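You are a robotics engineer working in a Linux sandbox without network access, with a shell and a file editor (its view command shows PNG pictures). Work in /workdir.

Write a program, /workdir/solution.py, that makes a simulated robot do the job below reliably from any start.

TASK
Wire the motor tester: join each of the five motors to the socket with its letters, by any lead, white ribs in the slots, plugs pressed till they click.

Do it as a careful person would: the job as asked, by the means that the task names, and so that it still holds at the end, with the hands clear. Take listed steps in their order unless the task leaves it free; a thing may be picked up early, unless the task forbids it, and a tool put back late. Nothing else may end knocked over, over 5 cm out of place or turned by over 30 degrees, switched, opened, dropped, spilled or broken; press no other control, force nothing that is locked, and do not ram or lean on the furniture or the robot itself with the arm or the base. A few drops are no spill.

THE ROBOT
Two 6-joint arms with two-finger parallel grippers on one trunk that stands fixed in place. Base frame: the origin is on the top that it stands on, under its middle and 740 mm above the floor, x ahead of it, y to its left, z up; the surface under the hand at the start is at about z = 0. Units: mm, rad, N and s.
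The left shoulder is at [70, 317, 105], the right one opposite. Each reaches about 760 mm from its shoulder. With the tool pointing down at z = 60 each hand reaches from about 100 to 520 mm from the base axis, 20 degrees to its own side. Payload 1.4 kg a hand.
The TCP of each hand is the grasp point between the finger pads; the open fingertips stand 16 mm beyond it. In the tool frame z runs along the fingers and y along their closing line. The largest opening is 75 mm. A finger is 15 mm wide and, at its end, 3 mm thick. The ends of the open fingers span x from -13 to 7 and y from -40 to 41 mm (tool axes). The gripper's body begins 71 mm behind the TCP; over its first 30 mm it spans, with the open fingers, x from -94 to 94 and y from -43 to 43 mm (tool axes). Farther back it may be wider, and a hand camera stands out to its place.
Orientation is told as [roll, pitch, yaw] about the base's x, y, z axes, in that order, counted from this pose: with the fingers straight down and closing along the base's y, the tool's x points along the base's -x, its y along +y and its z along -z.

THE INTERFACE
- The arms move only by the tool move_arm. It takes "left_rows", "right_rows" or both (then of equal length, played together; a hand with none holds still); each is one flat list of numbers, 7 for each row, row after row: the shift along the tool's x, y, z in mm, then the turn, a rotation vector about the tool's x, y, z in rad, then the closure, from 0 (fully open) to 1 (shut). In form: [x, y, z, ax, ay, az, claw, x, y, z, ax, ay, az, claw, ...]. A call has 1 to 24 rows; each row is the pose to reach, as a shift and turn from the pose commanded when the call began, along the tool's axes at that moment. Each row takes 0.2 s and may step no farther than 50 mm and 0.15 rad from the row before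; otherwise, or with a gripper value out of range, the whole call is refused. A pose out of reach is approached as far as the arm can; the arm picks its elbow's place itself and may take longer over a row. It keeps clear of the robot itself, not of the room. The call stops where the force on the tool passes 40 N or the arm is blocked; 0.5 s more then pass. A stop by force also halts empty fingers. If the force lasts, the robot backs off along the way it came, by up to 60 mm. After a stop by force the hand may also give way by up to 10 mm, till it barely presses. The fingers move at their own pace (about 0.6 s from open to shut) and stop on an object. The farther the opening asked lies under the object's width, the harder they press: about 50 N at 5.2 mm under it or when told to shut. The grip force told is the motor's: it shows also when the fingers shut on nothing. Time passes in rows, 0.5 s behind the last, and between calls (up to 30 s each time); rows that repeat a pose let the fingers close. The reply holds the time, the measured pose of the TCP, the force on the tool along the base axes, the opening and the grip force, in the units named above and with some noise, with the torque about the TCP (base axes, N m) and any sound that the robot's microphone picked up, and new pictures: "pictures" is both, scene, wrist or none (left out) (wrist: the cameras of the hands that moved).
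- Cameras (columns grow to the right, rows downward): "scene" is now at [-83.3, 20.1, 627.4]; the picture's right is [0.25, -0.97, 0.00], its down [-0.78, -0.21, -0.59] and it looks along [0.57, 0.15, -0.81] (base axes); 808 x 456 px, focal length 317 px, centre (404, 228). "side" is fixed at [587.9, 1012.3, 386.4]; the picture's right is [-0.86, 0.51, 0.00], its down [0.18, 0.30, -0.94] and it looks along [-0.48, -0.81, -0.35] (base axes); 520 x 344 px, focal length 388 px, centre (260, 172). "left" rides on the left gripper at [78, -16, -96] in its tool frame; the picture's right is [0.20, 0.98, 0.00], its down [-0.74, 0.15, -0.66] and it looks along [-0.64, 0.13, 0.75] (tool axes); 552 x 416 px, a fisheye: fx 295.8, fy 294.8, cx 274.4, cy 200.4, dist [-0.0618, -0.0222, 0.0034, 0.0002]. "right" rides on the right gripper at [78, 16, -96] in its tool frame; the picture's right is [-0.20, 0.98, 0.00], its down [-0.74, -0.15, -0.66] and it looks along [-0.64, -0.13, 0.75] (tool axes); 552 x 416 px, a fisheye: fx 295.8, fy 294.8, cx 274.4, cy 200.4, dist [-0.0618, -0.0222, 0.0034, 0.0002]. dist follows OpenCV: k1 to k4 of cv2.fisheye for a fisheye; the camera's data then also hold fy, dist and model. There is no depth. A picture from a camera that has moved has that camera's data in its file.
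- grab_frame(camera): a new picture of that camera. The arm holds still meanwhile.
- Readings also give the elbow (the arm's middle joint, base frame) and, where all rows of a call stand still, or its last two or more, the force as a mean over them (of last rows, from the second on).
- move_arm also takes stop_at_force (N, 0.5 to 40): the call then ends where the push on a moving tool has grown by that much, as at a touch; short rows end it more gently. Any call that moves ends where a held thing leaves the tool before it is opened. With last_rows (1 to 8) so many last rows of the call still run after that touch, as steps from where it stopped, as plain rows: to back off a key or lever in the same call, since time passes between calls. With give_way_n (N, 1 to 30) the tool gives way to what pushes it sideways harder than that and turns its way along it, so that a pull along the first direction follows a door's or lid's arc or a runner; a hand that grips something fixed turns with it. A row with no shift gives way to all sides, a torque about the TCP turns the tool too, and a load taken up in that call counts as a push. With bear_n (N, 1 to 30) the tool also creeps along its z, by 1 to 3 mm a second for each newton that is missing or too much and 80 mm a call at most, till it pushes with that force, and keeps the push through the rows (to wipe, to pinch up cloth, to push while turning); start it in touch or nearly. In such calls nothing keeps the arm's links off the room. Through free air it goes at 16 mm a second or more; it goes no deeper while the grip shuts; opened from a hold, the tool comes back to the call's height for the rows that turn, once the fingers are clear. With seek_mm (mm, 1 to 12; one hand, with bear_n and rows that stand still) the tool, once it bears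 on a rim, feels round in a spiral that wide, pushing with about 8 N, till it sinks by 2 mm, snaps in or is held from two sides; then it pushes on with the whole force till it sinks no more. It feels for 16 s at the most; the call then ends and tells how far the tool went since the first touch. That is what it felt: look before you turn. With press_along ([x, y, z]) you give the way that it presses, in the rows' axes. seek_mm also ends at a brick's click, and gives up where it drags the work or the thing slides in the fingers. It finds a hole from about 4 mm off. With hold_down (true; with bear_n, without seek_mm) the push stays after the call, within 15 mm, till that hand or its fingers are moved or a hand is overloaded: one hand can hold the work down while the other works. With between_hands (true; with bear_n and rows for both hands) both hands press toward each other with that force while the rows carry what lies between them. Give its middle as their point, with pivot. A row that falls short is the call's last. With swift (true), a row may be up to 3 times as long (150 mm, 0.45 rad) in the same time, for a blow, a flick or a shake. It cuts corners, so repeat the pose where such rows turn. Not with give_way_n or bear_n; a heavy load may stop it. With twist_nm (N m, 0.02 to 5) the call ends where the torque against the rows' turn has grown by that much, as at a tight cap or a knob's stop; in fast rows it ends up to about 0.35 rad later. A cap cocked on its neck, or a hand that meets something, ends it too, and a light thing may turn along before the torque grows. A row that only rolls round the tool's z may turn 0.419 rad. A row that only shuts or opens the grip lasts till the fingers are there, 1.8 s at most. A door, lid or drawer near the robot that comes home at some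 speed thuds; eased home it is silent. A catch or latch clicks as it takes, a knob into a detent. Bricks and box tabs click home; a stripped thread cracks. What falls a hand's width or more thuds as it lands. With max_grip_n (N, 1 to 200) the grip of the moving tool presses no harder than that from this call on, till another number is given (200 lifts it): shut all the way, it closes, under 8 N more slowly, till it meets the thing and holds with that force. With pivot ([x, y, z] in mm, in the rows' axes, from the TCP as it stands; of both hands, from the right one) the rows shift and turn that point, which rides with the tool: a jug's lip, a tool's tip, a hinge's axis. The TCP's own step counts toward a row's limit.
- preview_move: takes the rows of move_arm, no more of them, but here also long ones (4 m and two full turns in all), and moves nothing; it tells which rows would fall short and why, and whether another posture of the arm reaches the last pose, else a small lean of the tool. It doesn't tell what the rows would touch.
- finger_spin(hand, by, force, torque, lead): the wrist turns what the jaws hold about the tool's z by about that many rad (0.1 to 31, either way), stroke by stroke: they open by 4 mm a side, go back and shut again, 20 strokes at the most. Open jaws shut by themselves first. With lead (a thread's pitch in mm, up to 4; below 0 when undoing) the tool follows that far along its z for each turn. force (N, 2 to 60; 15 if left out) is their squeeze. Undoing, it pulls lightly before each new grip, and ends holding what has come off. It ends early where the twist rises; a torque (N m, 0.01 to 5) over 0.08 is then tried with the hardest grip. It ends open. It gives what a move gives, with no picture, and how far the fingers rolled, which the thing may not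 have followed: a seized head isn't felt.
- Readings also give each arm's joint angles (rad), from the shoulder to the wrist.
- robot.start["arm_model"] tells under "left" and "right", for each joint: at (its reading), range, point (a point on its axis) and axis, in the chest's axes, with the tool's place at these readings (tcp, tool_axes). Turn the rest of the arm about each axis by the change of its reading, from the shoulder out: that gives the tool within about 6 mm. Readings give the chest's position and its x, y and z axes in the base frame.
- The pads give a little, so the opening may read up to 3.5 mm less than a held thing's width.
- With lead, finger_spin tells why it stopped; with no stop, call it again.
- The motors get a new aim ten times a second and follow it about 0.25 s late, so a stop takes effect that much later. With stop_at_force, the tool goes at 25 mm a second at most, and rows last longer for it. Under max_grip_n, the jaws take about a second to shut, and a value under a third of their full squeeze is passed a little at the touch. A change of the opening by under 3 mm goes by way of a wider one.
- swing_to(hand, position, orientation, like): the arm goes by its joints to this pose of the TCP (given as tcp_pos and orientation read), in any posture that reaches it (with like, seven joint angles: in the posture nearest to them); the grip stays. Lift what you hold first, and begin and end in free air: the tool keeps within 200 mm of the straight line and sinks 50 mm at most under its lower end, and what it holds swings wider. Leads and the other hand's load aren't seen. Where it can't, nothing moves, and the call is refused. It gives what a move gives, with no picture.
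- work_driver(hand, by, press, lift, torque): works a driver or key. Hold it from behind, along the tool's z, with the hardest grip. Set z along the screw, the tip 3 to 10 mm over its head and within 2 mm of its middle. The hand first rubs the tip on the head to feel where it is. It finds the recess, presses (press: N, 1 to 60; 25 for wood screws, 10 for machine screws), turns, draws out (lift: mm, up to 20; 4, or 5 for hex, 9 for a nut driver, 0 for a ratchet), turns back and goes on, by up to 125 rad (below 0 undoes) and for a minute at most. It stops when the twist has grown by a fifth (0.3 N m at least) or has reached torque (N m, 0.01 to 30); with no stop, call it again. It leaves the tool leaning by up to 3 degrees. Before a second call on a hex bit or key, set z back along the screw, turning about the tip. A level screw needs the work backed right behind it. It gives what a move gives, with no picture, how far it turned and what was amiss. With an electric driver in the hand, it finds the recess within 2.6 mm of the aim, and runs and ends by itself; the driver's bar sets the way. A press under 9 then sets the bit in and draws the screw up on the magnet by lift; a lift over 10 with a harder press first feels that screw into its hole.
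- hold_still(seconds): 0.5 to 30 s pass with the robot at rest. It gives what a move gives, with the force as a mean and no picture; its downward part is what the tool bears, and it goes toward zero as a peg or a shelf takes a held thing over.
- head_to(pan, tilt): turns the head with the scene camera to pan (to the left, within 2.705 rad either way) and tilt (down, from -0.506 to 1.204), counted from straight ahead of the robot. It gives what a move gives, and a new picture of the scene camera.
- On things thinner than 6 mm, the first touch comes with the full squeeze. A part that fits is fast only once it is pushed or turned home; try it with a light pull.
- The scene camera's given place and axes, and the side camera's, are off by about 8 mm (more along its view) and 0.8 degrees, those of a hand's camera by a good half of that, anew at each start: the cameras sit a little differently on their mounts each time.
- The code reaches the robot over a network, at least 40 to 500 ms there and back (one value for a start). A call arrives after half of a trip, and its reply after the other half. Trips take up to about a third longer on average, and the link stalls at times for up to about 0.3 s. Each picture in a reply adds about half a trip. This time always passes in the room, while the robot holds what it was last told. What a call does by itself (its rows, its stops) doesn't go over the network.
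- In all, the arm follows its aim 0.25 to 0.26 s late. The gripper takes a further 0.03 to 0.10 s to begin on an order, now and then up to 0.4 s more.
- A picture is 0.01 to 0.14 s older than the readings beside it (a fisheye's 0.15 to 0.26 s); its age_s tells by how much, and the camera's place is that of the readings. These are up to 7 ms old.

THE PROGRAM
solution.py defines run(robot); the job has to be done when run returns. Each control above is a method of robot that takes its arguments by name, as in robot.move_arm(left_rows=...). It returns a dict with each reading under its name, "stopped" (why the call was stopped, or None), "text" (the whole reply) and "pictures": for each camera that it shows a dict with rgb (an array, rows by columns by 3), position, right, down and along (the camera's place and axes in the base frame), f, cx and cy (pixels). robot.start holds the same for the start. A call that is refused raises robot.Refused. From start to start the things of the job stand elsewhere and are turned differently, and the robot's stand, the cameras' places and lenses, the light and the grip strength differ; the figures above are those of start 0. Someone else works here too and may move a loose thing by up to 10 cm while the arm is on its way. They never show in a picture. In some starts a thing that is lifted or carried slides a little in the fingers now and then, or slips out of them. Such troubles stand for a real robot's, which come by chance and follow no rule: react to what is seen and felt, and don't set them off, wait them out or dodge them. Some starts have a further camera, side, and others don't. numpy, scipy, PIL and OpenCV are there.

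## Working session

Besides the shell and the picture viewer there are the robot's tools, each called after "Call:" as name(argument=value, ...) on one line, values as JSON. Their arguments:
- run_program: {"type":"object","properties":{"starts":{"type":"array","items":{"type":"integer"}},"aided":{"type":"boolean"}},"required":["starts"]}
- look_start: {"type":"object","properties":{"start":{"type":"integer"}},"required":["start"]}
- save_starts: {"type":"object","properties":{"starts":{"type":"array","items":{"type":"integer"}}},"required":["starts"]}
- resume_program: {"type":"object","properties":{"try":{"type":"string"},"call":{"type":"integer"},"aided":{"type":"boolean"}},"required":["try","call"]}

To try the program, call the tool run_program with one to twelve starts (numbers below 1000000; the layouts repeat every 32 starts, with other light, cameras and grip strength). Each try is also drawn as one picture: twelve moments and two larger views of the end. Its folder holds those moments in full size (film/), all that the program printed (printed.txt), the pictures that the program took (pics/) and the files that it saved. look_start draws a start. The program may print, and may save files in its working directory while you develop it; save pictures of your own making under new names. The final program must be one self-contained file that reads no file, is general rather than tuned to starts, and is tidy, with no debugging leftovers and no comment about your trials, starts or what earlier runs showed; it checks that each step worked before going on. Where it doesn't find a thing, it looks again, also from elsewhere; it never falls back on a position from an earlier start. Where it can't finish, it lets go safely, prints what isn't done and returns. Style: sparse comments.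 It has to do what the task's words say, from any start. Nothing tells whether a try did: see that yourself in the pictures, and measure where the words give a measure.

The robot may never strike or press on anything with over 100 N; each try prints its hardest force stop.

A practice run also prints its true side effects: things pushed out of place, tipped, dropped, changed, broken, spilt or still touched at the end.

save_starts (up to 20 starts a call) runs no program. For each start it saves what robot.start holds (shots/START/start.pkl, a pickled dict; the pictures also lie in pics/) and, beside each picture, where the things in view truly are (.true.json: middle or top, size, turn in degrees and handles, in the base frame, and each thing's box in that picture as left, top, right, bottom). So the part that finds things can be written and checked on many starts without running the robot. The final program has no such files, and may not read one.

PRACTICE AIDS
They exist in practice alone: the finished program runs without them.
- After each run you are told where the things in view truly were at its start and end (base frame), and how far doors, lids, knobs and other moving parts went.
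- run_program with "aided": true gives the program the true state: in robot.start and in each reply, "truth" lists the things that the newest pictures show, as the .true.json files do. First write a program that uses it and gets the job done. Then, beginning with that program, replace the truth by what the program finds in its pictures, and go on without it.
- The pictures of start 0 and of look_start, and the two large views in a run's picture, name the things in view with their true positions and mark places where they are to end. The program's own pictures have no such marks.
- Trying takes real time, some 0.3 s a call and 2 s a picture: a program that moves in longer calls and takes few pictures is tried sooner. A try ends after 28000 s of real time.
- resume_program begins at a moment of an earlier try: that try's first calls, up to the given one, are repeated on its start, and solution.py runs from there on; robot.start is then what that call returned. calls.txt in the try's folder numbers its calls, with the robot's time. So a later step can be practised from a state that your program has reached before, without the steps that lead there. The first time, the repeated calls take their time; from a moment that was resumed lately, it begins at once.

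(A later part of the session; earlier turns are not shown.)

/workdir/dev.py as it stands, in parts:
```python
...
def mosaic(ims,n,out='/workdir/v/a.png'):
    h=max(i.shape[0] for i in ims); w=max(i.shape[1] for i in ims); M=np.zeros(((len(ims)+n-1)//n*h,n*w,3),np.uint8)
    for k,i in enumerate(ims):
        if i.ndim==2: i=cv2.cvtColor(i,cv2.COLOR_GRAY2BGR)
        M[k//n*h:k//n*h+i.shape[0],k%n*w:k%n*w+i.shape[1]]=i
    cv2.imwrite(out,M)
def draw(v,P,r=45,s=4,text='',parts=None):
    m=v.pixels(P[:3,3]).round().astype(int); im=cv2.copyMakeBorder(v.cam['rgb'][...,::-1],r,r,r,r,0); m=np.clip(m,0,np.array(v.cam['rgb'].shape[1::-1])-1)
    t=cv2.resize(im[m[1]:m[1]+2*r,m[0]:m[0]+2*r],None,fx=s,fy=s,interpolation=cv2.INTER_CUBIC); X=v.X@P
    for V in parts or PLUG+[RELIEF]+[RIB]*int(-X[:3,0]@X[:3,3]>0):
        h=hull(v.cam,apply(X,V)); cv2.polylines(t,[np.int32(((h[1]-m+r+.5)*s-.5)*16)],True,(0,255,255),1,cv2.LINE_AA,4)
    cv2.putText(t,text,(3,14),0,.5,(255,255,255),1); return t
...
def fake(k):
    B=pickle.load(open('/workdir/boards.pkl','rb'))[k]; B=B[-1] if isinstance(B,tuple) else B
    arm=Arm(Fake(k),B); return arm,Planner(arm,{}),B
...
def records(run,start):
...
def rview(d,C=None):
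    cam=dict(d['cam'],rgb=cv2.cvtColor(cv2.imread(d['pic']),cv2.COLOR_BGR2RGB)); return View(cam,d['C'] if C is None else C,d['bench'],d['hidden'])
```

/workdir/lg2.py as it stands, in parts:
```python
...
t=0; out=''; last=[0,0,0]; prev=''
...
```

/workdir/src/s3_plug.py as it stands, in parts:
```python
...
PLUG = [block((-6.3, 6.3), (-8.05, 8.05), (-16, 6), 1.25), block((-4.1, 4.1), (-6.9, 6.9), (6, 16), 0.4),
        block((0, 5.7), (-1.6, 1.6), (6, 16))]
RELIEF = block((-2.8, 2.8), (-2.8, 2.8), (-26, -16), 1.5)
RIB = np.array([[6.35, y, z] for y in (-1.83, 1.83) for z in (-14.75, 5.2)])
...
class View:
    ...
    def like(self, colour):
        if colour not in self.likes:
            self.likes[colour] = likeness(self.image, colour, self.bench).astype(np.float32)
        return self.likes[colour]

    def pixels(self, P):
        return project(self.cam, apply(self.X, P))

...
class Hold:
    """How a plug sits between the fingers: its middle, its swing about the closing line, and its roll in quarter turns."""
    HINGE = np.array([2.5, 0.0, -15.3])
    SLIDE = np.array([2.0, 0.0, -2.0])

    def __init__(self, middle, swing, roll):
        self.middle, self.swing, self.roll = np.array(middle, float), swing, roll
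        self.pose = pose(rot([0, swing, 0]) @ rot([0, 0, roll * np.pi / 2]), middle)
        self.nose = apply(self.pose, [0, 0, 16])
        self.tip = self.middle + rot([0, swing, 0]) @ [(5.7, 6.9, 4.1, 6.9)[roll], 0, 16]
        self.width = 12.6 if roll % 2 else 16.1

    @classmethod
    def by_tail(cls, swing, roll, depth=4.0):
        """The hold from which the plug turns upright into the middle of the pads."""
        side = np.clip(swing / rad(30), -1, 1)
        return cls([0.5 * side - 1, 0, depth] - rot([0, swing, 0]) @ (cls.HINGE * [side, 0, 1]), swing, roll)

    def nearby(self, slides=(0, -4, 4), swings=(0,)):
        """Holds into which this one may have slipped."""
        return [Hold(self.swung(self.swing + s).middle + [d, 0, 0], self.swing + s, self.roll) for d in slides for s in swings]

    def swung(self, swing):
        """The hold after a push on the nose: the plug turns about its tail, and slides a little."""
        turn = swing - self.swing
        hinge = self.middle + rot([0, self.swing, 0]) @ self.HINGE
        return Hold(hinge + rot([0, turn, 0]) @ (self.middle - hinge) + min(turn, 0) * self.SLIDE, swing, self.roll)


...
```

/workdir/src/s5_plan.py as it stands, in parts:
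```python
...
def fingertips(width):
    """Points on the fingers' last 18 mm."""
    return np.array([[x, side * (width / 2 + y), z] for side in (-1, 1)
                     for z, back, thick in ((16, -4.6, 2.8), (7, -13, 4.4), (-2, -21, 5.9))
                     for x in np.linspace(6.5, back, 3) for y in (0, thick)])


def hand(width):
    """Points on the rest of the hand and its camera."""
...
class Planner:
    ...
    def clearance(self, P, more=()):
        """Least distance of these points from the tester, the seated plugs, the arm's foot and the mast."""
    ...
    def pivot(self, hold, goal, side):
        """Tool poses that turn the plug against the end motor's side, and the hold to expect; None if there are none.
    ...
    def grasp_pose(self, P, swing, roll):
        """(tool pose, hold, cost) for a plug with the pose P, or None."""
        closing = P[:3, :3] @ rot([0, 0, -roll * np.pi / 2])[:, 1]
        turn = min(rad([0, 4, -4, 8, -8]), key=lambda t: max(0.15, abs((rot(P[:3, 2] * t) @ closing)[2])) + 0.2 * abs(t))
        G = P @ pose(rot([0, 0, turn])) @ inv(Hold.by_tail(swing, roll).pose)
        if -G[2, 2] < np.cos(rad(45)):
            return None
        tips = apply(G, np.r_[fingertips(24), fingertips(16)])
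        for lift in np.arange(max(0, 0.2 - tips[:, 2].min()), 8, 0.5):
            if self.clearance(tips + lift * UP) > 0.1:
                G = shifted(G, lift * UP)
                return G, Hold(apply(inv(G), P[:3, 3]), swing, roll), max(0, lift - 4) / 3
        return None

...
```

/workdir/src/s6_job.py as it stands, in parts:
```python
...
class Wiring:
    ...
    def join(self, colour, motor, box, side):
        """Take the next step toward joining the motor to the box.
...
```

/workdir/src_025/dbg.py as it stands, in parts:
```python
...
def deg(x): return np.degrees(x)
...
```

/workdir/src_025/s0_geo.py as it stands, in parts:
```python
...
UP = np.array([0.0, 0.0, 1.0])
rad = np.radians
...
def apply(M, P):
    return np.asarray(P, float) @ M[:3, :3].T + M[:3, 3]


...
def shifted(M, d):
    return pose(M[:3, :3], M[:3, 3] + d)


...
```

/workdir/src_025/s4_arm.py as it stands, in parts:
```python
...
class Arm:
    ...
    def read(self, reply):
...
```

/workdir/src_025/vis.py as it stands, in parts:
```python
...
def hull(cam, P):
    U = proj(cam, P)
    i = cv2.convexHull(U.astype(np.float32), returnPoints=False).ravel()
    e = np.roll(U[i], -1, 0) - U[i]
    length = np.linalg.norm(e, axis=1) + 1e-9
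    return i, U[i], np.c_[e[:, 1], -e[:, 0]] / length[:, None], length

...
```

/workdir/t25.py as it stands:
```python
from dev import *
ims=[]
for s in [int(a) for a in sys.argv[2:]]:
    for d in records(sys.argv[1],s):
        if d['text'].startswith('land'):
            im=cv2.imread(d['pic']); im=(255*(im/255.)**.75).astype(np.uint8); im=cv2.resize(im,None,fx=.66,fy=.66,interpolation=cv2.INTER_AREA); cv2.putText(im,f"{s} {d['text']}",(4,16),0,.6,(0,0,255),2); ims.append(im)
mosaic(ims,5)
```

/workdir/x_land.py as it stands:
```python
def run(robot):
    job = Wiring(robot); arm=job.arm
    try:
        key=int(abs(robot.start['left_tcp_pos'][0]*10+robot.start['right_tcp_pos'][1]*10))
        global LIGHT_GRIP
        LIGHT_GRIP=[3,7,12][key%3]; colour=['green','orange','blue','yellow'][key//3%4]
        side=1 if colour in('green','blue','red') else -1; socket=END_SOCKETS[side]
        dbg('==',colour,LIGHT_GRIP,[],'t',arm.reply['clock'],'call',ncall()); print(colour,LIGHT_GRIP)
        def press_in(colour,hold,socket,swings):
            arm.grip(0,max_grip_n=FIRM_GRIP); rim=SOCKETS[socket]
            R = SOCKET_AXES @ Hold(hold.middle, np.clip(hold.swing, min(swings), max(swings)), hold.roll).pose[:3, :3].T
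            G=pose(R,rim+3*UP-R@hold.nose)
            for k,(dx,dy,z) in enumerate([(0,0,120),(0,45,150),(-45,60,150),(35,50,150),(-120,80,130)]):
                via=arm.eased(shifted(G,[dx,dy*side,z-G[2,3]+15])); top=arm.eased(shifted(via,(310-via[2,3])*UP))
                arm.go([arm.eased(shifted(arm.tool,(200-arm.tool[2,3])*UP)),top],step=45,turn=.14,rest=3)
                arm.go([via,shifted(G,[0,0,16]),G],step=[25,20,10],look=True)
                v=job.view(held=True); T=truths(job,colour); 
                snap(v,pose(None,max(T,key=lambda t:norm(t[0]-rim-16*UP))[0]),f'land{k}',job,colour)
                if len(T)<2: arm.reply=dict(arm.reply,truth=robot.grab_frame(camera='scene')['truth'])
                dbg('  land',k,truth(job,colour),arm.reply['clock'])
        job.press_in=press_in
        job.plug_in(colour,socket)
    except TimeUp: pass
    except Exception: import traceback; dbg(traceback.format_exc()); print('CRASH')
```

```bash
cd /workdir && python3 - <<'E'
p='src/s5_plan.py'; s=open(p).read()
s=s.replace("""        for lift in np.arange(max(0, 0.2 - tips[:, 2].min()), 8, 0.5):
            if self.clearance(tips + lift * UP) > 0.1:
                G = shifted(G, lift * UP)
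""","""        for lift in np.arange(max(0, 0.2 - tips[:, 2].min()), 9, 0.5):
            if self.clearance(tips - lift * G[:3, 2]) > 0.1:
                G = shifted(G, -lift * G[:3, 2])
""")
open(p,'w').write(s)
p='src/s3_plug.py'; s=open(p).read()
s=s.replace("[0.5 * side - 1, 0, depth]","[2 * max(side, 0) - 1, 0, depth]")
s=s.replace("SLIDE = np.array([2.0, 0.0, -2.0])","SLIDE = np.array([2.0, 0.0, -2.5])")
open(p,'w').write(s)
p='x_land.py'; s=open(p).read()
s=s.replace("[3,7,12][key%3]","[3,7,5][key%3]").replace("[(0,0,120),(0,45,150),(-45,60,150),(35,50,150),(-120,80,130)]","[(0,0,120),(-45,40,150),(-100,40,130)]")
open(p,'w').write(s)
E
./b.sh < x_land.py; cat > t24.py <<'E'
from dev import *
arm,plan,B=fake(0)
for side in (1,):
  for sw,goal in ((65,2),(90,2),(100,2),(65,-16),(25,2)):
    h=Hold.by_tail(rad(sw),0,8); r=plan.pivot(h,rad(goal),side)
    print('\n',side,sw,goal,r and (r[1].middle,deg(r[1].swing),[(G[1:3,3].round().tolist(),apply(G,h.tip)[1:].round().tolist(),round(deg(np.arcsin(G[1,2]))),round(plan.clearance(apply(G,np.r_[hand(16),fingertips(16)])))) for G in r[0]]))
E
python3 t24.py
```

```text
 1 65 2 (array([-3.2,  0. , 26.1]), np.float64(2.0), [([185.0, 47.0], [161.0, 20.0], 17, 14), ([164.0, 63.0], [140.0, 37.0], 17, 1), ([166.0, 63.0], [139.0, 40.0], 9, 0), ([168.0, 62.0], [137.0, 43.0], 1, -1), ([170.0, 61.0], [137.0, 47.0], -7, -1)])

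 1 90 2 (array([-4. ,  0. , 27.2]), np.float64(2.0), [([188.0, 39.0], [161.0, 20.0], 28, 10), ([162.0, 63.0], [136.0, 44.0], 28, 2), ([164.0, 63.0], [135.0, 48.0], 19, 1), ([166.0, 63.0], [135.0, 53.0], 9, 0), ([168.0, 62.0], [135.0, 57.0], 0, -1), ([170.0, 61.0], [138.0, 61.0], -9, -1)])

 1 100 2 (array([-4.4,  0. , 27.7]), np.float64(2.0), [([189.0, 34.0], [161.0, 20.0], 28, 10), ([162.0, 63.0], [134.0, 49.0], 28, 2), ([164.0, 63.0], [134.0, 54.0], 19, 1), ([166.0, 63.0], [135.0, 58.0], 9, 0), ([168.0, 62.0], [137.0, 63.0], 0, -1), ([170.0, 61.0], [140.0, 66.0], -10, -1)])

 1 65 -16 (array([-8.4,  0. , 25.6]), np.float64(-16.0), [([185.0, 47.0], [161.0, 20.0], 17, 14), ([164.0, 63.0], [140.0, 37.0], 17, 1), ([167.0, 63.0], [138.0, 41.0], 6, 0), ([169.0, 61.0], [137.0, 46.0], -5, -1), ([172.0, 59.0], [137.0, 51.0], -16, -1), ([174.0, 57.0], [139.0, 55.0], -28, -1)])

 1 25 2 (array([-1.7,  0. , 24.2]), np.float64(2.0), [([181.0, 55.0], [161.0, 21.0], -5, 11), ([169.0, 61.0], [149.0, 28.0], -5, -1), ([169.0, 61.0], [149.0, 28.0], -5, -1)])
```

Call:
run_program(starts=[0,2,3,5,8,10,14,17], aided=true)

```text
start 0: the program ran to its end; ended at 77 s after 26 calls; force stops 0; side effects: rig green lead b is still touched; picture: runs/027_start0/film.png
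truly, at the start (base frame, mm): red-plugged lead middle [182.0, 601.0, 3.0]; red lead plug middle [186.0, 494.0, 6.0], turned 14.0 degrees; red lead plug middle [229.0, 504.0, 6.0], turned 14.0 degrees; blue-plugged lead middle [299.0, 609.0, 3.0]; blue lead plug middle [278.0, 503.0, 6.0], turned 0.0 degrees; blue lead plug middle [322.0, 503.0, 6.0], turned 0.0 degrees; green-plugged lead middle [399.0, 597.0, 3.0]; green lead plug middle [386.0, 489.0, 6.0], turned 5.0 degrees; green lead plug middle [430.0, 493.0, 6.0], turned 5.0 degrees; yellow-plugged lead middle [126.0, 26.0, 3.0]; yellow lead plug middle [103.0, 132.0, 6.0], turned -179.0 degrees; yellow lead plug middle [147.0, 132.0, 6.0], turned -179.0 degrees; orange-plugged lead middle [343.0, -84.0, 3.0]; orange lead plug middle [336.0, 24.0, 6.0], turned 172.0 degrees; orange lead plug middle [380.0, 18.0, 6.0], turned 172.0 degrees; ring gear middle [290.0, -265.0, 14.0], turned -90.0 degrees
truly, at the end (base frame, mm): red-plugged lead middle [182.0, 601.0, 3.0]; red lead plug middle [186.0, 494.0, 6.0], turned 14.0 degrees; red lead plug middle [229.0, 504.0, 6.0], turned 14.0 degrees; blue-plugged lead middle [299.0, 609.0, 3.0]; blue lead plug middle [278.0, 503.0, 6.0], turned 0.0 degrees; blue lead plug middle [322.0, 503.0, 6.0], turned 0.0 degrees; green-plugged lead middle [378.0, 429.0, 50.0]; green lead plug middle [253.0, 469.0, 8.0], turned -177.0 degrees; green lead plug middle [353.0, 412.0, 85.0], turned -89.0 degrees; yellow-plugged lead middle [126.0, 26.0, 3.0]; yellow lead plug middle [103.0, 132.0, 6.0], turned -179.0 degrees; yellow lead plug middle [147.0, 132.0, 6.0], turned -179.0 degrees; orange-plugged lead middle [343.0, -84.0, 3.0]; orange lead plug middle [336.0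, 24.0, 6.0], turned 172.0 degrees; orange lead plug middle [380.0, 18.0, 6.0], turned 172.0 degrees; ring gear middle [290.0, -265.0, 14.0], turned -90.0 degrees
green 5

start 2: the program ran to its end; ended at 73 s after 23 calls; force stops 0; side effects: rig blue lead b is still touched; picture: runs/027_start2/film.png
truly, at the start (base frame, mm): red-plugged lead middle [256.0, 494.0, 3.0]; red lead plug middle [187.0, 412.0, 6.0], turned -29.0 degrees; red lead plug middle [225.0, 391.0, 6.0], turned -29.0 degrees; blue-plugged lead middle [337.0, 539.0, 3.0]; blue lead plug middle [275.0, 450.0, 6.0], turned -28.0 degrees; blue lead plug middle [315.0, 434.0, 6.0], turned -22.0 degrees; green-plugged lead middle [497.0, 502.0, 3.0]; green lead plug middle [438.0, 411.0, 6.0], turned -22.0 degrees; green lead plug middle [478.0, 395.0, 6.0], turned -22.0 degrees; yellow-plugged lead middle [188.0, -124.0, 3.0]; yellow lead plug middle [122.0, -38.0, 6.0], turned -154.0 degrees; yellow lead plug middle [161.0, -19.0, 6.0], turned -154.0 degrees; orange-plugged lead middle [340.0, -168.0, 3.0]; orange lead plug middle [276.0, -81.0, 6.0], turned -155.0 degrees; orange lead plug middle [316.0, -62.0, 6.0], turned -155.0 degrees; ring gear middle [290.0, -365.0, 14.0], turned -90.0 degrees
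truly, at the end (base frame, mm): red-plugged lead middle [256.0, 494.0, 3.0]; red lead plug middle [187.0, 412.0, 6.0], turned -29.0 degrees; red lead plug middle [225.0, 391.0, 6.0], turned -29.0 degrees; blue-plugged lead middle [377.0, 331.0, 45.0]; blue lead plug middle [252.0, 368.0, 10.0], turned -99.0 degrees; blue lead plug middle [351.0, 310.0, 81.0], turned -89.0 degrees; green-plugged lead middle [497.0, 502.0, 3.0]; green lead plug middle [438.0, 411.0, 6.0], turned -22.0 degrees; green lead plug middle [478.0, 395.0, 6.0], turned -22.0 degrees; yellow-plugged lead middle [188.0, -124.0, 3.0]; yellow lead plug middle [122.0, -38.0, 6.0], turned -154.0 degrees; yellow lead plug middle [161.0, -19.0, 6.0], turned -154.0 degrees; orange-plugged lead middle [340.0, -168.0, 3.0]; orange lead plug middle [276.0, -81.0, 6.0], turned -155.0 degrees; orange lead plug middle [316.0, -62.0, 6.0], turned -155.0 degrees; ring gear middle [290.0, -365.0, 14.0], turned -90.0 degrees
blue 7

start 3: the program ran to its end; ended at 75 s after 25 calls; force stops 0; side effects: rig yellow lead b is still touched; picture: runs/027_start3/film.png
truly, at the start (base frame, mm): red-plugged lead middle [138.0, 647.0, 3.0]; red lead plug middle [126.0, 540.0, 6.0], turned 6.0 degrees; red lead plug middle [170.0, 544.0, 6.0], turned 6.0 degrees; blue-plugged lead middle [167.0, 588.0, 12.0]; blue lead plug middle [127.0, 489.0, 6.0], turned -4.0 degrees; blue lead plug middle [171.0, 486.0, 6.0], turned -4.0 degrees; green-plugged lead middle [309.0, 613.0, 3.0]; green lead plug middle [339.0, 509.0, 6.0], turned 28.0 degrees; green lead plug middle [378.0, 529.0, 6.0], turned 28.0 degrees; yellow-plugged lead middle [68.0, -59.0, 3.0]; yellow lead plug middle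 [62.0, 49.0, 6.0], turned 172.0 degrees; yellow lead plug middle [105.0, 43.0, 6.0], turned 172.0 degrees; orange-plugged lead middle [386.0, -90.0, 3.0]; orange lead plug middle [317.0, -7.0, 6.0], turned -152.0 degrees; orange lead plug middle [356.0, 14.0, 6.0], turned -152.0 degrees; wiring chart middle [542.0, 284.0, 133.0], turned -94.0 degrees
truly, at the end (base frame, mm): red-plugged lead middle [138.0, 647.0, 3.0]; red lead plug middle [126.0, 540.0, 6.0], turned 6.0 degrees; red lead plug middle [170.0, 544.0, 6.0], turned 6.0 degrees; blue-plugged lead middle [167.0, 588.0, 12.0]; blue lead plug middle [127.0, 489.0, 6.0], turned -4.0 degrees; blue lead plug middle [171.0, 486.0, 6.0], turned -4.0 degrees; green-plugged lead middle [309.0, 613.0, 3.0]; green lead plug middle [339.0, 509.0, 6.0], turned 28.0 degrees; green lead plug middle [378.0, 529.0, 6.0], turned 28.0 degrees; yellow-plugged lead middle [333.0, 112.0, 48.0]; yellow lead plug middle [215.0, 60.0, 8.0], turned 13.0 degrees; yellow lead plug middle [301.0, 127.0, 84.0], turned -90.0 degrees; orange-plugged lead middle [386.0, -90.0, 3.0]; orange lead plug middle [318.0, -7.0, 6.0], turned -154.0 degrees; orange lead plug middle [356.0, 14.0, 6.0], turned -152.0 degrees; ring gear middle [240.0, -265.0, 14.0], turned -90.0 degrees
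yellow 3

start 5: the program ran to its end; ended at 98 s after 32 calls; force stops 0; side effects: rig yellow lead b is still touched; picture: runs/027_start5/film.png
truly, at the start (base frame, mm): red-plugged lead middle [48.0, 638.0, 3.0]; red lead plug middle [85.0, 536.0, 6.0], turned 32.0 degrees; red lead plug middle [122.0, 560.0, 6.0], turned 32.0 degrees; blue-plugged lead middle [198.0, 654.0, 3.0]; blue lead plug middle [179.0, 548.0, 6.0], turned 2.0 degrees; blue lead plug middle [223.0, 549.0, 6.0], turned 2.0 degrees; green-plugged lead middle [362.0, 684.0, 3.0]; green lead plug middle [323.0, 582.0, 6.0], turned -10.0 degrees; green lead plug middle [366.0, 575.0, 6.0], turned -10.0 degrees; yellow-plugged lead middle [96.0, 71.0, 3.0]; yellow lead plug middle [58.0, 172.0, 6.0], turned -171.0 degrees; yellow lead plug middle [101.0, 179.0, 6.0], turned -171.0 degrees; orange-plugged lead middle [244.0, -13.0, 3.0]; orange lead plug middle [216.0, 92.0, 6.0], turned -177.0 degrees; orange lead plug middle [260.0, 94.0, 6.0], turned -177.0 degrees; wiring chart middle [546.0, 229.0, 133.0], turned -89.0 degrees
truly, at the end (base frame, mm): red-plugged lead middle [48.0, 638.0, 3.0]; red lead plug middle [85.0, 536.0, 6.0], turned 32.0 degrees; red lead plug middle [122.0, 560.0, 6.0], turned 32.0 degrees; blue-plugged lead middle [198.0, 654.0, 3.0]; blue lead plug middle [179.0, 548.0, 6.0], turned 2.0 degrees; blue lead plug middle [223.0, 549.0, 6.0], turned 2.0 degrees; green-plugged lead middle [362.0, 684.0, 3.0]; green lead plug middle [323.0, 582.0, 6.0], turned -10.0 degrees; green lead plug middle [366.0, 575.0, 6.0], turned -10.0 degrees; yellow-plugged lead middle [353.0, 184.0, 74.0]; yellow lead plug middle [281.0, 105.0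, 14.0], turned 43.0 degrees; yellow lead plug middle [302.0, 178.0, 84.0], turned -90.0 degrees; orange-plugged lead middle [244.0, -13.0, 3.0]; orange lead plug middle [217.0, 92.0, 6.0], turned -177.0 degrees; orange lead plug middle [260.0, 94.0, 6.0], turned -177.0 degrees; ring gear middle [240.0, -215.0, 14.0], turned -90.0 degrees
yellow 7

start 8: the program ran to its end; ended at 73 s after 25 calls; force stops 0; side effects: rig orange lead b is still touched; picture: runs/027_start8/film.png
truly, at the start (base frame, mm): red-plugged lead middle [156.0, 587.0, 3.0]; red lead plug middle [138.0, 480.0, 6.0], turned 2.0 degrees; red lead plug middle [182.0, 482.0, 6.0], turned 2.0 degrees; blue-plugged lead middle [333.0, 633.0, 4.0]; blue lead plug middle [278.0, 539.0, 6.0], turned -17.0 degrees; blue lead plug middle [320.0, 526.0, 6.0], turned -18.0 degrees; green-plugged lead middle [379.0, 616.0, 4.0]; green lead plug middle [373.0, 510.0, 6.0], turned 8.0 degrees; green lead plug middle [416.0, 512.0, 6.0], turned 10.0 degrees; yellow-plugged lead middle [120.0, 39.0, 3.0]; yellow lead plug middle [73.0, 136.0, 6.0], turned -166.0 degrees; yellow lead plug middle [116.0, 147.0, 6.0], turned -166.0 degrees; orange-plugged lead middle [330.0, -71.0, 3.0]; orange lead plug middle [309.0, 35.0, 6.0], turned 180.0 degrees; orange lead plug middle [353.0, 34.0, 6.0], turned 180.0 degrees; ring gear middle [290.0, -265.0, 14.0], turned -90.0 degrees
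truly, at the end (base frame, mm): red-plugged lead middle [156.0, 587.0, 3.0]; red lead plug middle [138.0, 480.0, 6.0], turned 2.0 degrees; red lead plug middle [182.0, 482.0, 6.0], turned 2.0 degrees; blue-plugged lead middle [333.0, 633.0, 4.0]; blue lead plug middle [278.0, 539.0, 6.0], turned -17.0 degrees; blue lead plug middle [320.0, 526.0, 6.0], turned -18.0 degrees; green-plugged lead middle [379.0, 616.0, 4.0]; green lead plug middle [373.0, 510.0, 6.0], turned 8.0 degrees; green lead plug middle [416.0, 512.0, 6.0], turned 10.0 degrees; yellow-plugged lead middle [120.0, 39.0, 3.0]; yellow lead plug middle [73.0, 136.0, 6.0], turned -166.0 degrees; yellow lead plug middle [116.0, 147.0, 6.0], turned -166.0 degrees; orange-plugged lead middle [380.0, 109.0, 48.0]; orange lead plug middle [258.0, 65.0, 8.0], turned 7.0 degrees; orange lead plug middle [352.0, 126.0, 83.0], turned -91.0 degrees; ring gear middle [290.0, -265.0, 14.0], turned -90.0 degrees
orange 5

start 10: the program ran to its end; ended at 46 s after 11 calls; force stops 0; side effects: none; picture: runs/027_start10/film.png
truly, at the start (base frame, mm): red-plugged lead middle [107.0, 504.0, 3.0]; red lead plug middle [106.0, 396.0, 6.0], turned 11.0 degrees; red lead plug middle [149.0, 404.0, 6.0], turned 11.0 degrees; blue-plugged lead middle [233.0, 548.0, 3.0]; blue lead plug middle [266.0, 445.0, 6.0], turned 29.0 degrees; blue lead plug middle [304.0, 467.0, 6.0], turned 29.0 degrees; green-plugged lead middle [399.0, 550.0, 3.0]; green lead plug middle [362.0, 448.0, 6.0], turned -8.0 degrees; green lead plug middle [406.0, 442.0, 6.0], turned -8.0 degrees; yellow-plugged lead middle [72.0, -66.0, 3.0]; yellow lead plug middle [85.0, 42.0, 6.0], turned 161.0 degrees;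 yellow lead plug middle [126.0, 28.0, 6.0], turned 161.0 degrees; orange-plugged lead middle [184.0, -118.0, 3.0]; orange lead plug middle [169.0, -11.0, 6.0], turned 176.0 degrees; orange lead plug middle [213.0, -14.0, 6.0], turned 176.0 degrees; ring gear middle [290.0, -315.0, 14.0], turned -90.0 degrees
truly, at the end (base frame, mm): red-plugged lead middle [107.0, 504.0, 3.0]; red lead plug middle [106.0, 396.0, 6.0], turned 11.0 degrees; red lead plug middle [149.0, 404.0, 6.0], turned 11.0 degrees; blue-plugged lead middle [233.0, 548.0, 3.0]; blue lead plug middle [266.0, 445.0, 6.0], turned 29.0 degrees; blue lead plug middle [304.0, 467.0, 6.0], turned 29.0 degrees; green-plugged lead middle [399.0, 550.0, 3.0]; green lead plug middle [362.0, 448.0, 6.0], turned -8.0 degrees; green lead plug middle [406.0, 442.0, 6.0], turned -8.0 degrees; yellow-plugged lead middle [72.0, -66.0, 3.0]; yellow lead plug middle [85.0, 42.0, 6.0], turned 161.0 degrees; yellow lead plug middle [126.0, 28.0, 6.0], turned 161.0 degrees; orange-plugged lead middle [184.0, -118.0, 3.0]; orange lead plug middle [169.0, -11.0, 6.0], turned 176.0 degrees; orange lead plug middle [213.0, -14.0, 6.0], turned 176.0 degrees; ring gear middle [290.0, -315.0, 14.0], turned -90.0 degrees
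orange 3
CRASH

start 14: the program ran to its end; ended at 76 s after 25 calls; force stops 0; side effects: rig yellow lead b is still touched; picture: runs/027_start14/film.png
truly, at the start (base frame, mm): red-plugged lead middle [111.0, 543.0, 3.0]; red lead plug middle [41.0, 461.0, 6.0], turned -28.0 degrees; red lead plug middle [80.0, 440.0, 6.0], turned -28.0 degrees; blue-plugged lead middle [256.0, 550.0, 4.0]; blue lead plug middle [219.0, 445.0, 6.0], turned -11.0 degrees; blue lead plug middle [249.0, 450.0, 6.0], turned -18.0 degrees; green-plugged lead middle [314.0, 546.0, 4.0]; green lead plug middle [306.0, 442.0, 6.0], turned 9.0 degrees; green lead plug middle [348.0, 441.0, 6.0], turned 9.0 degrees; yellow-plugged lead middle [143.0, -159.0, 3.0]; yellow lead plug middle [122.0, -53.0, 6.0], turned 180.0 degrees; yellow lead plug middle [166.0, -53.0, 6.0], turned 180.0 degrees; orange-plugged lead middle [388.0, -98.0, 3.0]; orange lead plug middle [325.0, -11.0, 6.0], turned -156.0 degrees; orange lead plug middle [365.0, 7.0, 6.0], turned -156.0 degrees; ring gear middle [240.0, -315.0, 14.0], turned -90.0 degrees
truly, at the end (base frame, mm): red-plugged lead middle [111.0, 543.0, 3.0]; red lead plug middle [41.0, 461.0, 6.0], turned -28.0 degrees; red lead plug middle [80.0, 440.0, 6.0], turned -28.0 degrees; blue-plugged lead middle [256.0, 550.0, 4.0]; blue lead plug middle [219.0, 445.0, 6.0], turned -11.0 degrees; blue lead plug middle [249.0, 450.0, 6.0], turned -18.0 degrees; green-plugged lead middle [314.0, 546.0, 4.0]; green lead plug middle [306.0, 442.0, 6.0], turned 9.0 degrees; green lead plug middle [348.0, 441.0, 6.0], turned 9.0 degrees; yellow-plugged lead middle [338.0, 61.0, 49.0]; yellow lead plug middle [221.0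, 20.0, 8.0], turned 4.0 degrees; yellow lead plug middle [302.0, 77.0, 83.0], turned -91.0 degrees; orange-plugged lead middle [388.0, -98.0, 3.0]; orange lead plug middle [325.0, -11.0, 6.0], turned -156.0 degrees; orange lead plug middle [365.0, 7.0, 6.0], turned -156.0 degrees; ring gear middle [240.0, -315.0, 14.0], turned -90.0 degrees
yellow 7

start 17: the program ran to its end; ended at 79 s after 26 calls; force stops 0; side effects: rig green lead b is still touched; picture: runs/027_start17/film.png
truly, at the start (base frame, mm): red-plugged lead middle [152.0, 538.0, 3.0]; red lead plug middle [75.0, 462.0, 6.0], turned -33.0 degrees; red lead plug middle [112.0, 438.0, 6.0], turned -33.0 degrees; blue-plugged lead middle [261.0, 636.0, 3.0]; blue lead plug middle [274.0, 528.0, 6.0], turned 18.0 degrees; blue lead plug middle [315.0, 542.0, 6.0], turned 18.0 degrees; green-plugged lead middle [395.0, 614.0, 3.0]; green lead plug middle [388.0, 505.0, 6.0], turned 8.0 degrees; green lead plug middle [431.0, 511.0, 6.0], turned 8.0 degrees; yellow-plugged lead middle [95.0, 32.0, 3.0]; yellow lead plug middle [60.0, 135.0, 6.0], turned -173.0 degrees; yellow lead plug middle [103.0, 140.0, 6.0], turned -173.0 degrees; orange-plugged lead middle [405.0, -64.0, 3.0]; orange lead plug middle [321.0, 4.0, 6.0], turned -141.0 degrees; orange lead plug middle [355.0, 32.0, 6.0], turned -141.0 degrees; ring gear middle [290.0, -265.0, 14.0], turned -90.0 degrees
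truly, at the end (base frame, mm): red-plugged lead middle [152.0, 538.0, 3.0]; red lead plug middle [75.0, 462.0, 6.0], turned -33.0 degrees; red lead plug middle [112.0, 438.0, 6.0], turned -33.0 degrees; blue-plugged lead middle [261.0, 636.0, 3.0]; blue lead plug middle [274.0, 528.0, 6.0], turned 18.0 degrees; blue lead plug middle [315.0, 542.0, 6.0], turned 18.0 degrees; green-plugged lead middle [378.0, 434.0, 48.0]; green lead plug middle [253.0, 468.0, 8.0], turned -177.0 degrees; green lead plug middle [351.0, 413.0, 83.0], turned -89.0 degrees; yellow-plugged lead middle [95.0, 32.0, 3.0]; yellow lead plug middle [60.0, 135.0, 6.0], turned -173.0 degrees; yellow lead plug middle [103.0, 140.0, 6.0], turned -173.0 degrees; orange-plugged lead middle [405.0, -64.0, 3.0]; orange lead plug middle [321.0, 4.0, 6.0], turned -141.0 degrees; orange lead plug middle [355.0, 32.0, 6.0], turned -141.0 degrees; ring gear middle [290.0, -265.0, 14.0], turned -90.0 degrees
green 3
```

```bash
cd /workdir; cat > lp.sh <<'E'
for s in "${@:2}"; do echo -n "$s: "; python3 lg2.py $1 $s | grep -o 'down.*' | sed 's/ land.*//; s/<[^>]*>//' | cut -c1-200;  grep land runs/$1_start$s/log.txt | python3 -c "
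import sys,re
for l in sys.stdin:
    T=re.findall(r'<\[([^\]]*)\] (y\S+ t\d+)>',l); T.sort(key=lambda t:float(t[0].split()[2]))
    print('   <'+' '.join(f'{float(a):.0f}' for a in T[0][0].split())+' '+T[0][1]+'>',T[-1][1].split()[1],end=' ')
print()"; done
E
bash lp.sh 027 0 2 3 5 8 14 17; tail -12 runs/027_start10/log.txt | cut -c1-200; python3 t25.py 027 0 3 5 8
```

```text
0: down[0 0 3]s75 H13,18s75 F6(T15,18) | piv[63 181]g2 first 5.199999999999999 [-2.9 1.1 -3.7] T[6 -0 27] wall[-2 -2 3]0 t9> H-4,30s-3 F7(T-4,30)
   <35 180 14 y-154 t90> t1    <7 194 8 y-131 t90> t1    <-44 199 8 y-177 t90> t1 
2: down[-1 -0 0]s70 H13,18s70 F11(T13,18) | piv[63 183]g2 first 8.629999999999999 [-.7 -1.6 -2.6] T[2 -2 29] wall[-3 -2 -1]0 t12> H-5,28s-1 F6(T-3,28)
   <56 222 8 y-149 t90> t2    <31 228 8 y-146 t90> t2    <-45 199 10 y-100 t89> t3 
3: down[-0 1 1]s90 H15,12s90 F7(T15,12) | piv[63 -186]g2 first 6.109999999999999 [-1.9 1.3 -3.6] T[4 1 25] wall[-1 3 1]-180 t9> H-4,29s-4 F6(T-5,28)
   <2 -229 8 y16 t90> t1    <14 -208 8 y-44 t90> t1    <-32 -210 8 y13 t88> t4 
5: down[-1 2 1]s70 H12,18s70 F7(T12,17) | piv[63 -181]g2 first 5.6899999999999995 [-2.1 1.7 -3.9] T[1 0 26] wall[-1 3 1]-180 t9> H-5,29s-5 F8(T-5,28)
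   <103 -161 15 y-11 t80> t2    <42 -218 8 y-24 t90> t2    <34 -215 14 y43 t54> t2 
8: down[-1 0 1]s90 H16,12s90 F6(T14,12) | piv[63 -186]g2 first 5.4799999999999995 [0 1.5 -3.4] T[4 1 27] wall[1 3 3]180 t8> H-4,29s-3 F7(T-5,29)
   <11 -220 8 y109 t90> t2    <7 -206 8 y-48 t90> t1    <-39 -205 8 y7 t88> t1 
14: down[-0 0 0]s95 H16,9s95 F7(T15,12) | piv[63 -188]g2 first 6.04 [-1.5 1.5 -4] T[4 1 25] wall[-1 3 1]180 t6> H-2,28s-5 F8(T-3,28)
   <4 -238 8 y-45 t90> t2    <19 -202 8 y-47 t90> t2    <-26 -200 8 y4 t89> t2 
17: down[0 -1 2]s85 H14,15s85 F7(T14,14) | piv[63 183]g2 first 5.76 [-.2 -.1 -2.3] T[4 -0 25] wall[0 -2 1]0 t14> H-6,30s1 F5(T-5,28)
   <39 180 14 y-120 t90> t1    <7 195 8 y-133 t90> t2    <-44 198 8 y-177 t90> t1 
  near [ -85.7 -233.5   15.4] [-0.   0.8  0.6] [-0.1 -0.6  0.8] 0.71 gap -0.1 <[-128. -231.    6.] y176 t90> <[ -84. -234.    6.] y176 t90>
      snap 4
Traceback (most recent call last):
  File "solution.py", line 1644, in run
    job.plug_in(colour,socket)
    ~~~~~~~~~~~^^^^^^^^^^^^^^^
  File "solution.py", line 1468, in plug_in
    hold = self.pick(colour, P, views, planned)
  File "solution.py", line 1275, in pick
    raise Failed('the plug has moved to where it cannot be taken this way')
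<run_path>.Failed: the plug has moved to where it cannot be taken this way
```

```bash
cd /workdir
cat > t26.py <<'E'
from dev import *
ims=[]
for a in sys.argv[1:]:
    run,s,n=a.split(':'); d=records(run,int(s))[int(n)]; v=rview(d); P=d['P']; m=v.pixels(P[:3,3]).round().astype(int); r=40
    t=draw(v,P,r=r,s=3,text=a+' '+d['text']); raw=cv2.resize(v.cam['rgb'][max(0,m[1]-r):m[1]+r,m[0]-r:m[0]+r,::-1],(240,240),interpolation=cv2.INTER_CUBIC)
    L=cv2.resize(np.uint8(255*v.like(d['colour']))[max(0,m[1]-r):m[1]+r,m[0]-r:m[0]+r],(240,240),interpolation=cv2.INTER_NEAREST)
    ims.append(np.vstack([t,raw,cv2.cvtColor(L,cv2.COLOR_GRAY2BGR)])); print(a,d['bench'])
mosaic(ims,7)
E
python3 t26.py 027:10:0 027:10:2 027:10:3 027:10:4 025:22:50 025:9:66 025:9:68
```

```text
027:10:0 [186. 152. 105.]
027:10:2 [186. 152. 105.]
027:10:3 [186. 152. 105.]
027:10:4 [186. 152. 105.]
025:22:50 [171. 137.  88.]
025:9:66 [179. 147.  98.]
025:9:68 [179. 147.  98.]
```

View /workdir/v/a.png

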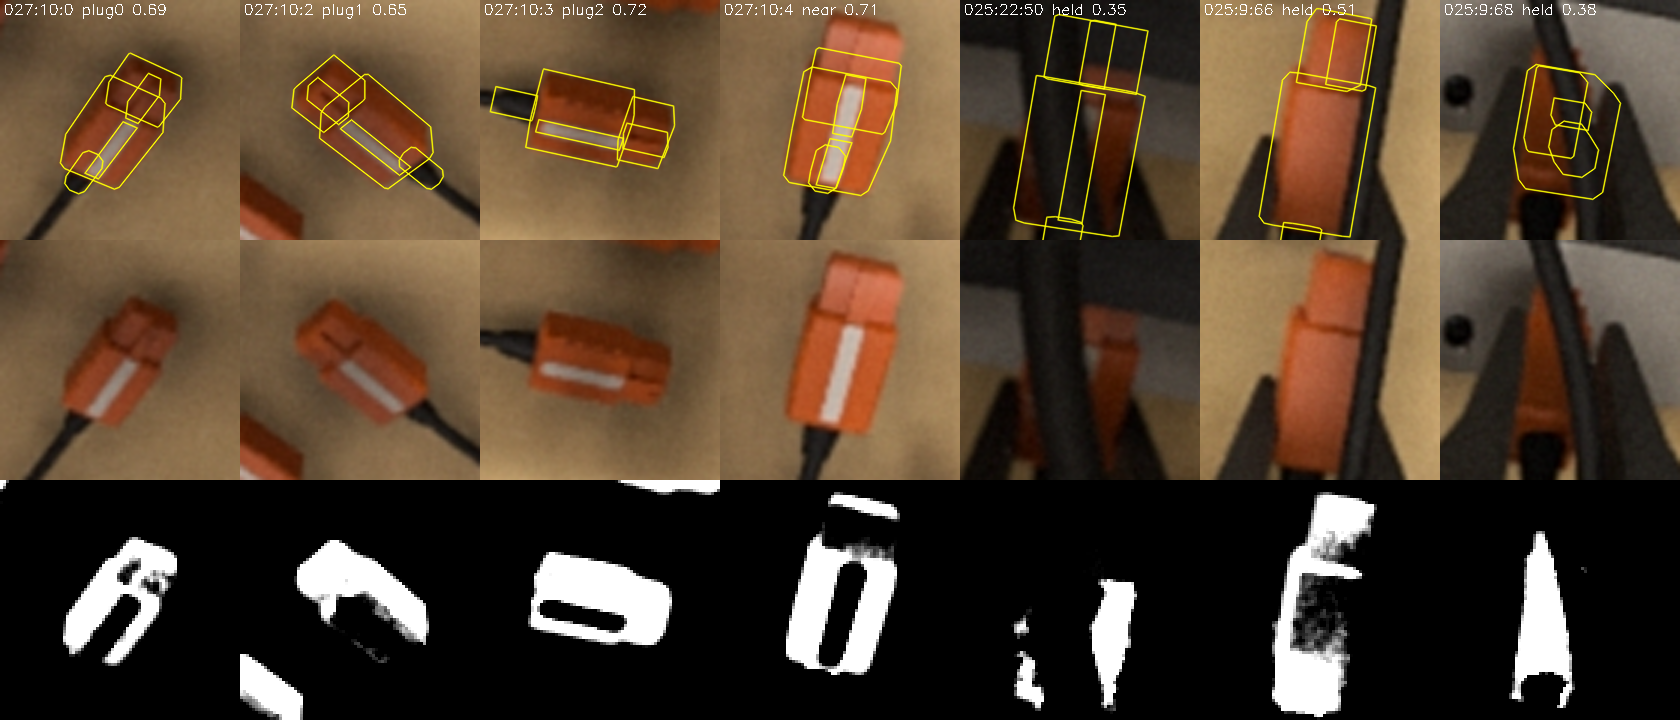

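```bash
cd /workdir && cat > t27.py <<'E'
from dev import *
import collections
S=collections.defaultdict(list); NOM=np.array([180.,147,98]); recs=[]
for run in ('025','026','027'):
    for f in glob.glob(f'runs/{run}_start*/views.pkl'):
        s=int(f.split('start')[1].split('/')[0])
        for d in records(run,s):
            d['id']=f"{run}:{s}:{d['n']}"; recs.append(d)
pickle.dump(recs,open('recs.pkl','wb'))
for d in recs:
    k=d['text'].split()
    if k[0].startswith('land') or float(k[1])<(0.6 if d['colour']=='orange' else 0.72): continue
    v=rview(d); im=cv2.GaussianBlur(v.image,(0,0),.7)*NOM/d['bench']; X=v.X@d['P']
    def mask(parts):
        m=np.zeros(im.shape[:2],np.uint8)
        for V in parts: cv2.fillConvexPoly(m,np.int32(hull(v.cam,apply(X,V))[1]*16),1,shift=4)
        return m
    hid=np.zeros(im.shape[:2],np.uint8)
    for h in v.hidden: cv2.fillConvexPoly(hid,np.int32(h[1]*16),1,shift=4)
    b=mask(PLUG); inner=(cv2.erode(b,np.ones((5,5)))>0)&(cv2.dilate(mask([RIB,RELIEF])|hid,np.ones((5,5)))==0)
    S[d['colour']].append(im[inner]); S['bg'].append(im[(cv2.dilate(b,np.ones((41,41)))>0)&(cv2.dilate(b,np.ones((9,9)))==0)][::6])
    S['all'].append(im[40:300:12,60:500:12].reshape(-1,3))
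ims=[]
for c in ['red','orange','yellow','green','blue','bg','all']:
    if not S[c]: continue
    A=np.concatenate(S[c]); A=A[A.max(1)>30]; H=cv2.cvtColor((A/255).astype(np.float32)[None],cv2.COLOR_RGB2HSV)[0]
    h=(H[:,0]+40)%360-40; print(c,len(A),'hue',np.percentile(h,[1,5,25,50,75,95,99]),'sat',100*np.percentile(H[:,1],[1,5,25,50,75,95,99]),'val',255*np.percentile(H[:,2],[1,5,50,95]))
    G=np.histogram2d(H[:,1],h,bins=(50,300),range=((0,1),(-40,260)))[0]; G=np.uint8(255*np.log1p(G)/np.log1p(G.max())); G=cv2.cvtColor(cv2.resize(G[::-1],None,fx=4,fy=3,interpolation=0),cv2.COLOR_GRAY2BGR)
    for x in range(-40,260,20): cv2.line(G,((x+40)*4,140),((x+40)*4,150),(0,0,255)); cv2.putText(G,str(x),((x+40)*4+2,148),0,.35,(0,0,255))
    cv2.putText(G,c,(1100,20),0,.6,(0,255,255)); G[0]=128; ims.append(G)
mosaic(ims,1)
E
python3 t27.py
```

```text
orange 248289 hue [15.9 17.  18.6 19.6 20.5 21.6 24.9] sat [43.6 66.8 79.5 85.3 89.1 94.1 97.3] val [ 37.2  61.1 124.3 192.8]
yellow 41507 hue [38.4 39.6 41.2 42.2 43.1 44.3 44.8] sat [57.4 61.8 69.9 76.3 83.7 91.4 95.9] val [ 76.9  93.6 166.  205.6]
green 267242 hue [ 70.3  96.9 111.9 118.3 123.6 128.6 131.1] sat [24.8 30.3 42.9 49.6 54.  61.6 68.3] val [ 31.8  37.3  59.7 118.6]
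blue 22616 hue [217.9 219.4 222.8 224.6 226.6 229.5 235.9] sat [16.2 32.7 43.8 50.6 58.7 73.4 77.6] val [ 36.1  48.1 118.4 160.3]
bg 526964 hue [ 21.4  27.6  33.1  34.5  35.6  37.4 126.5] sat [ 9.9 12.6 26.9 45.4 48.6 52.5 59.9] val [ 30.9  34.1 105.8 175.1]
all 584746 hue [ 18.4  26.8  33.5  35.4  36.4  37.9 113.2] sat [ 8.1 10.5 21.8 44.8 47.4 50.9 73.1] val [ 31.8  36.7 150.3 206.9]
```

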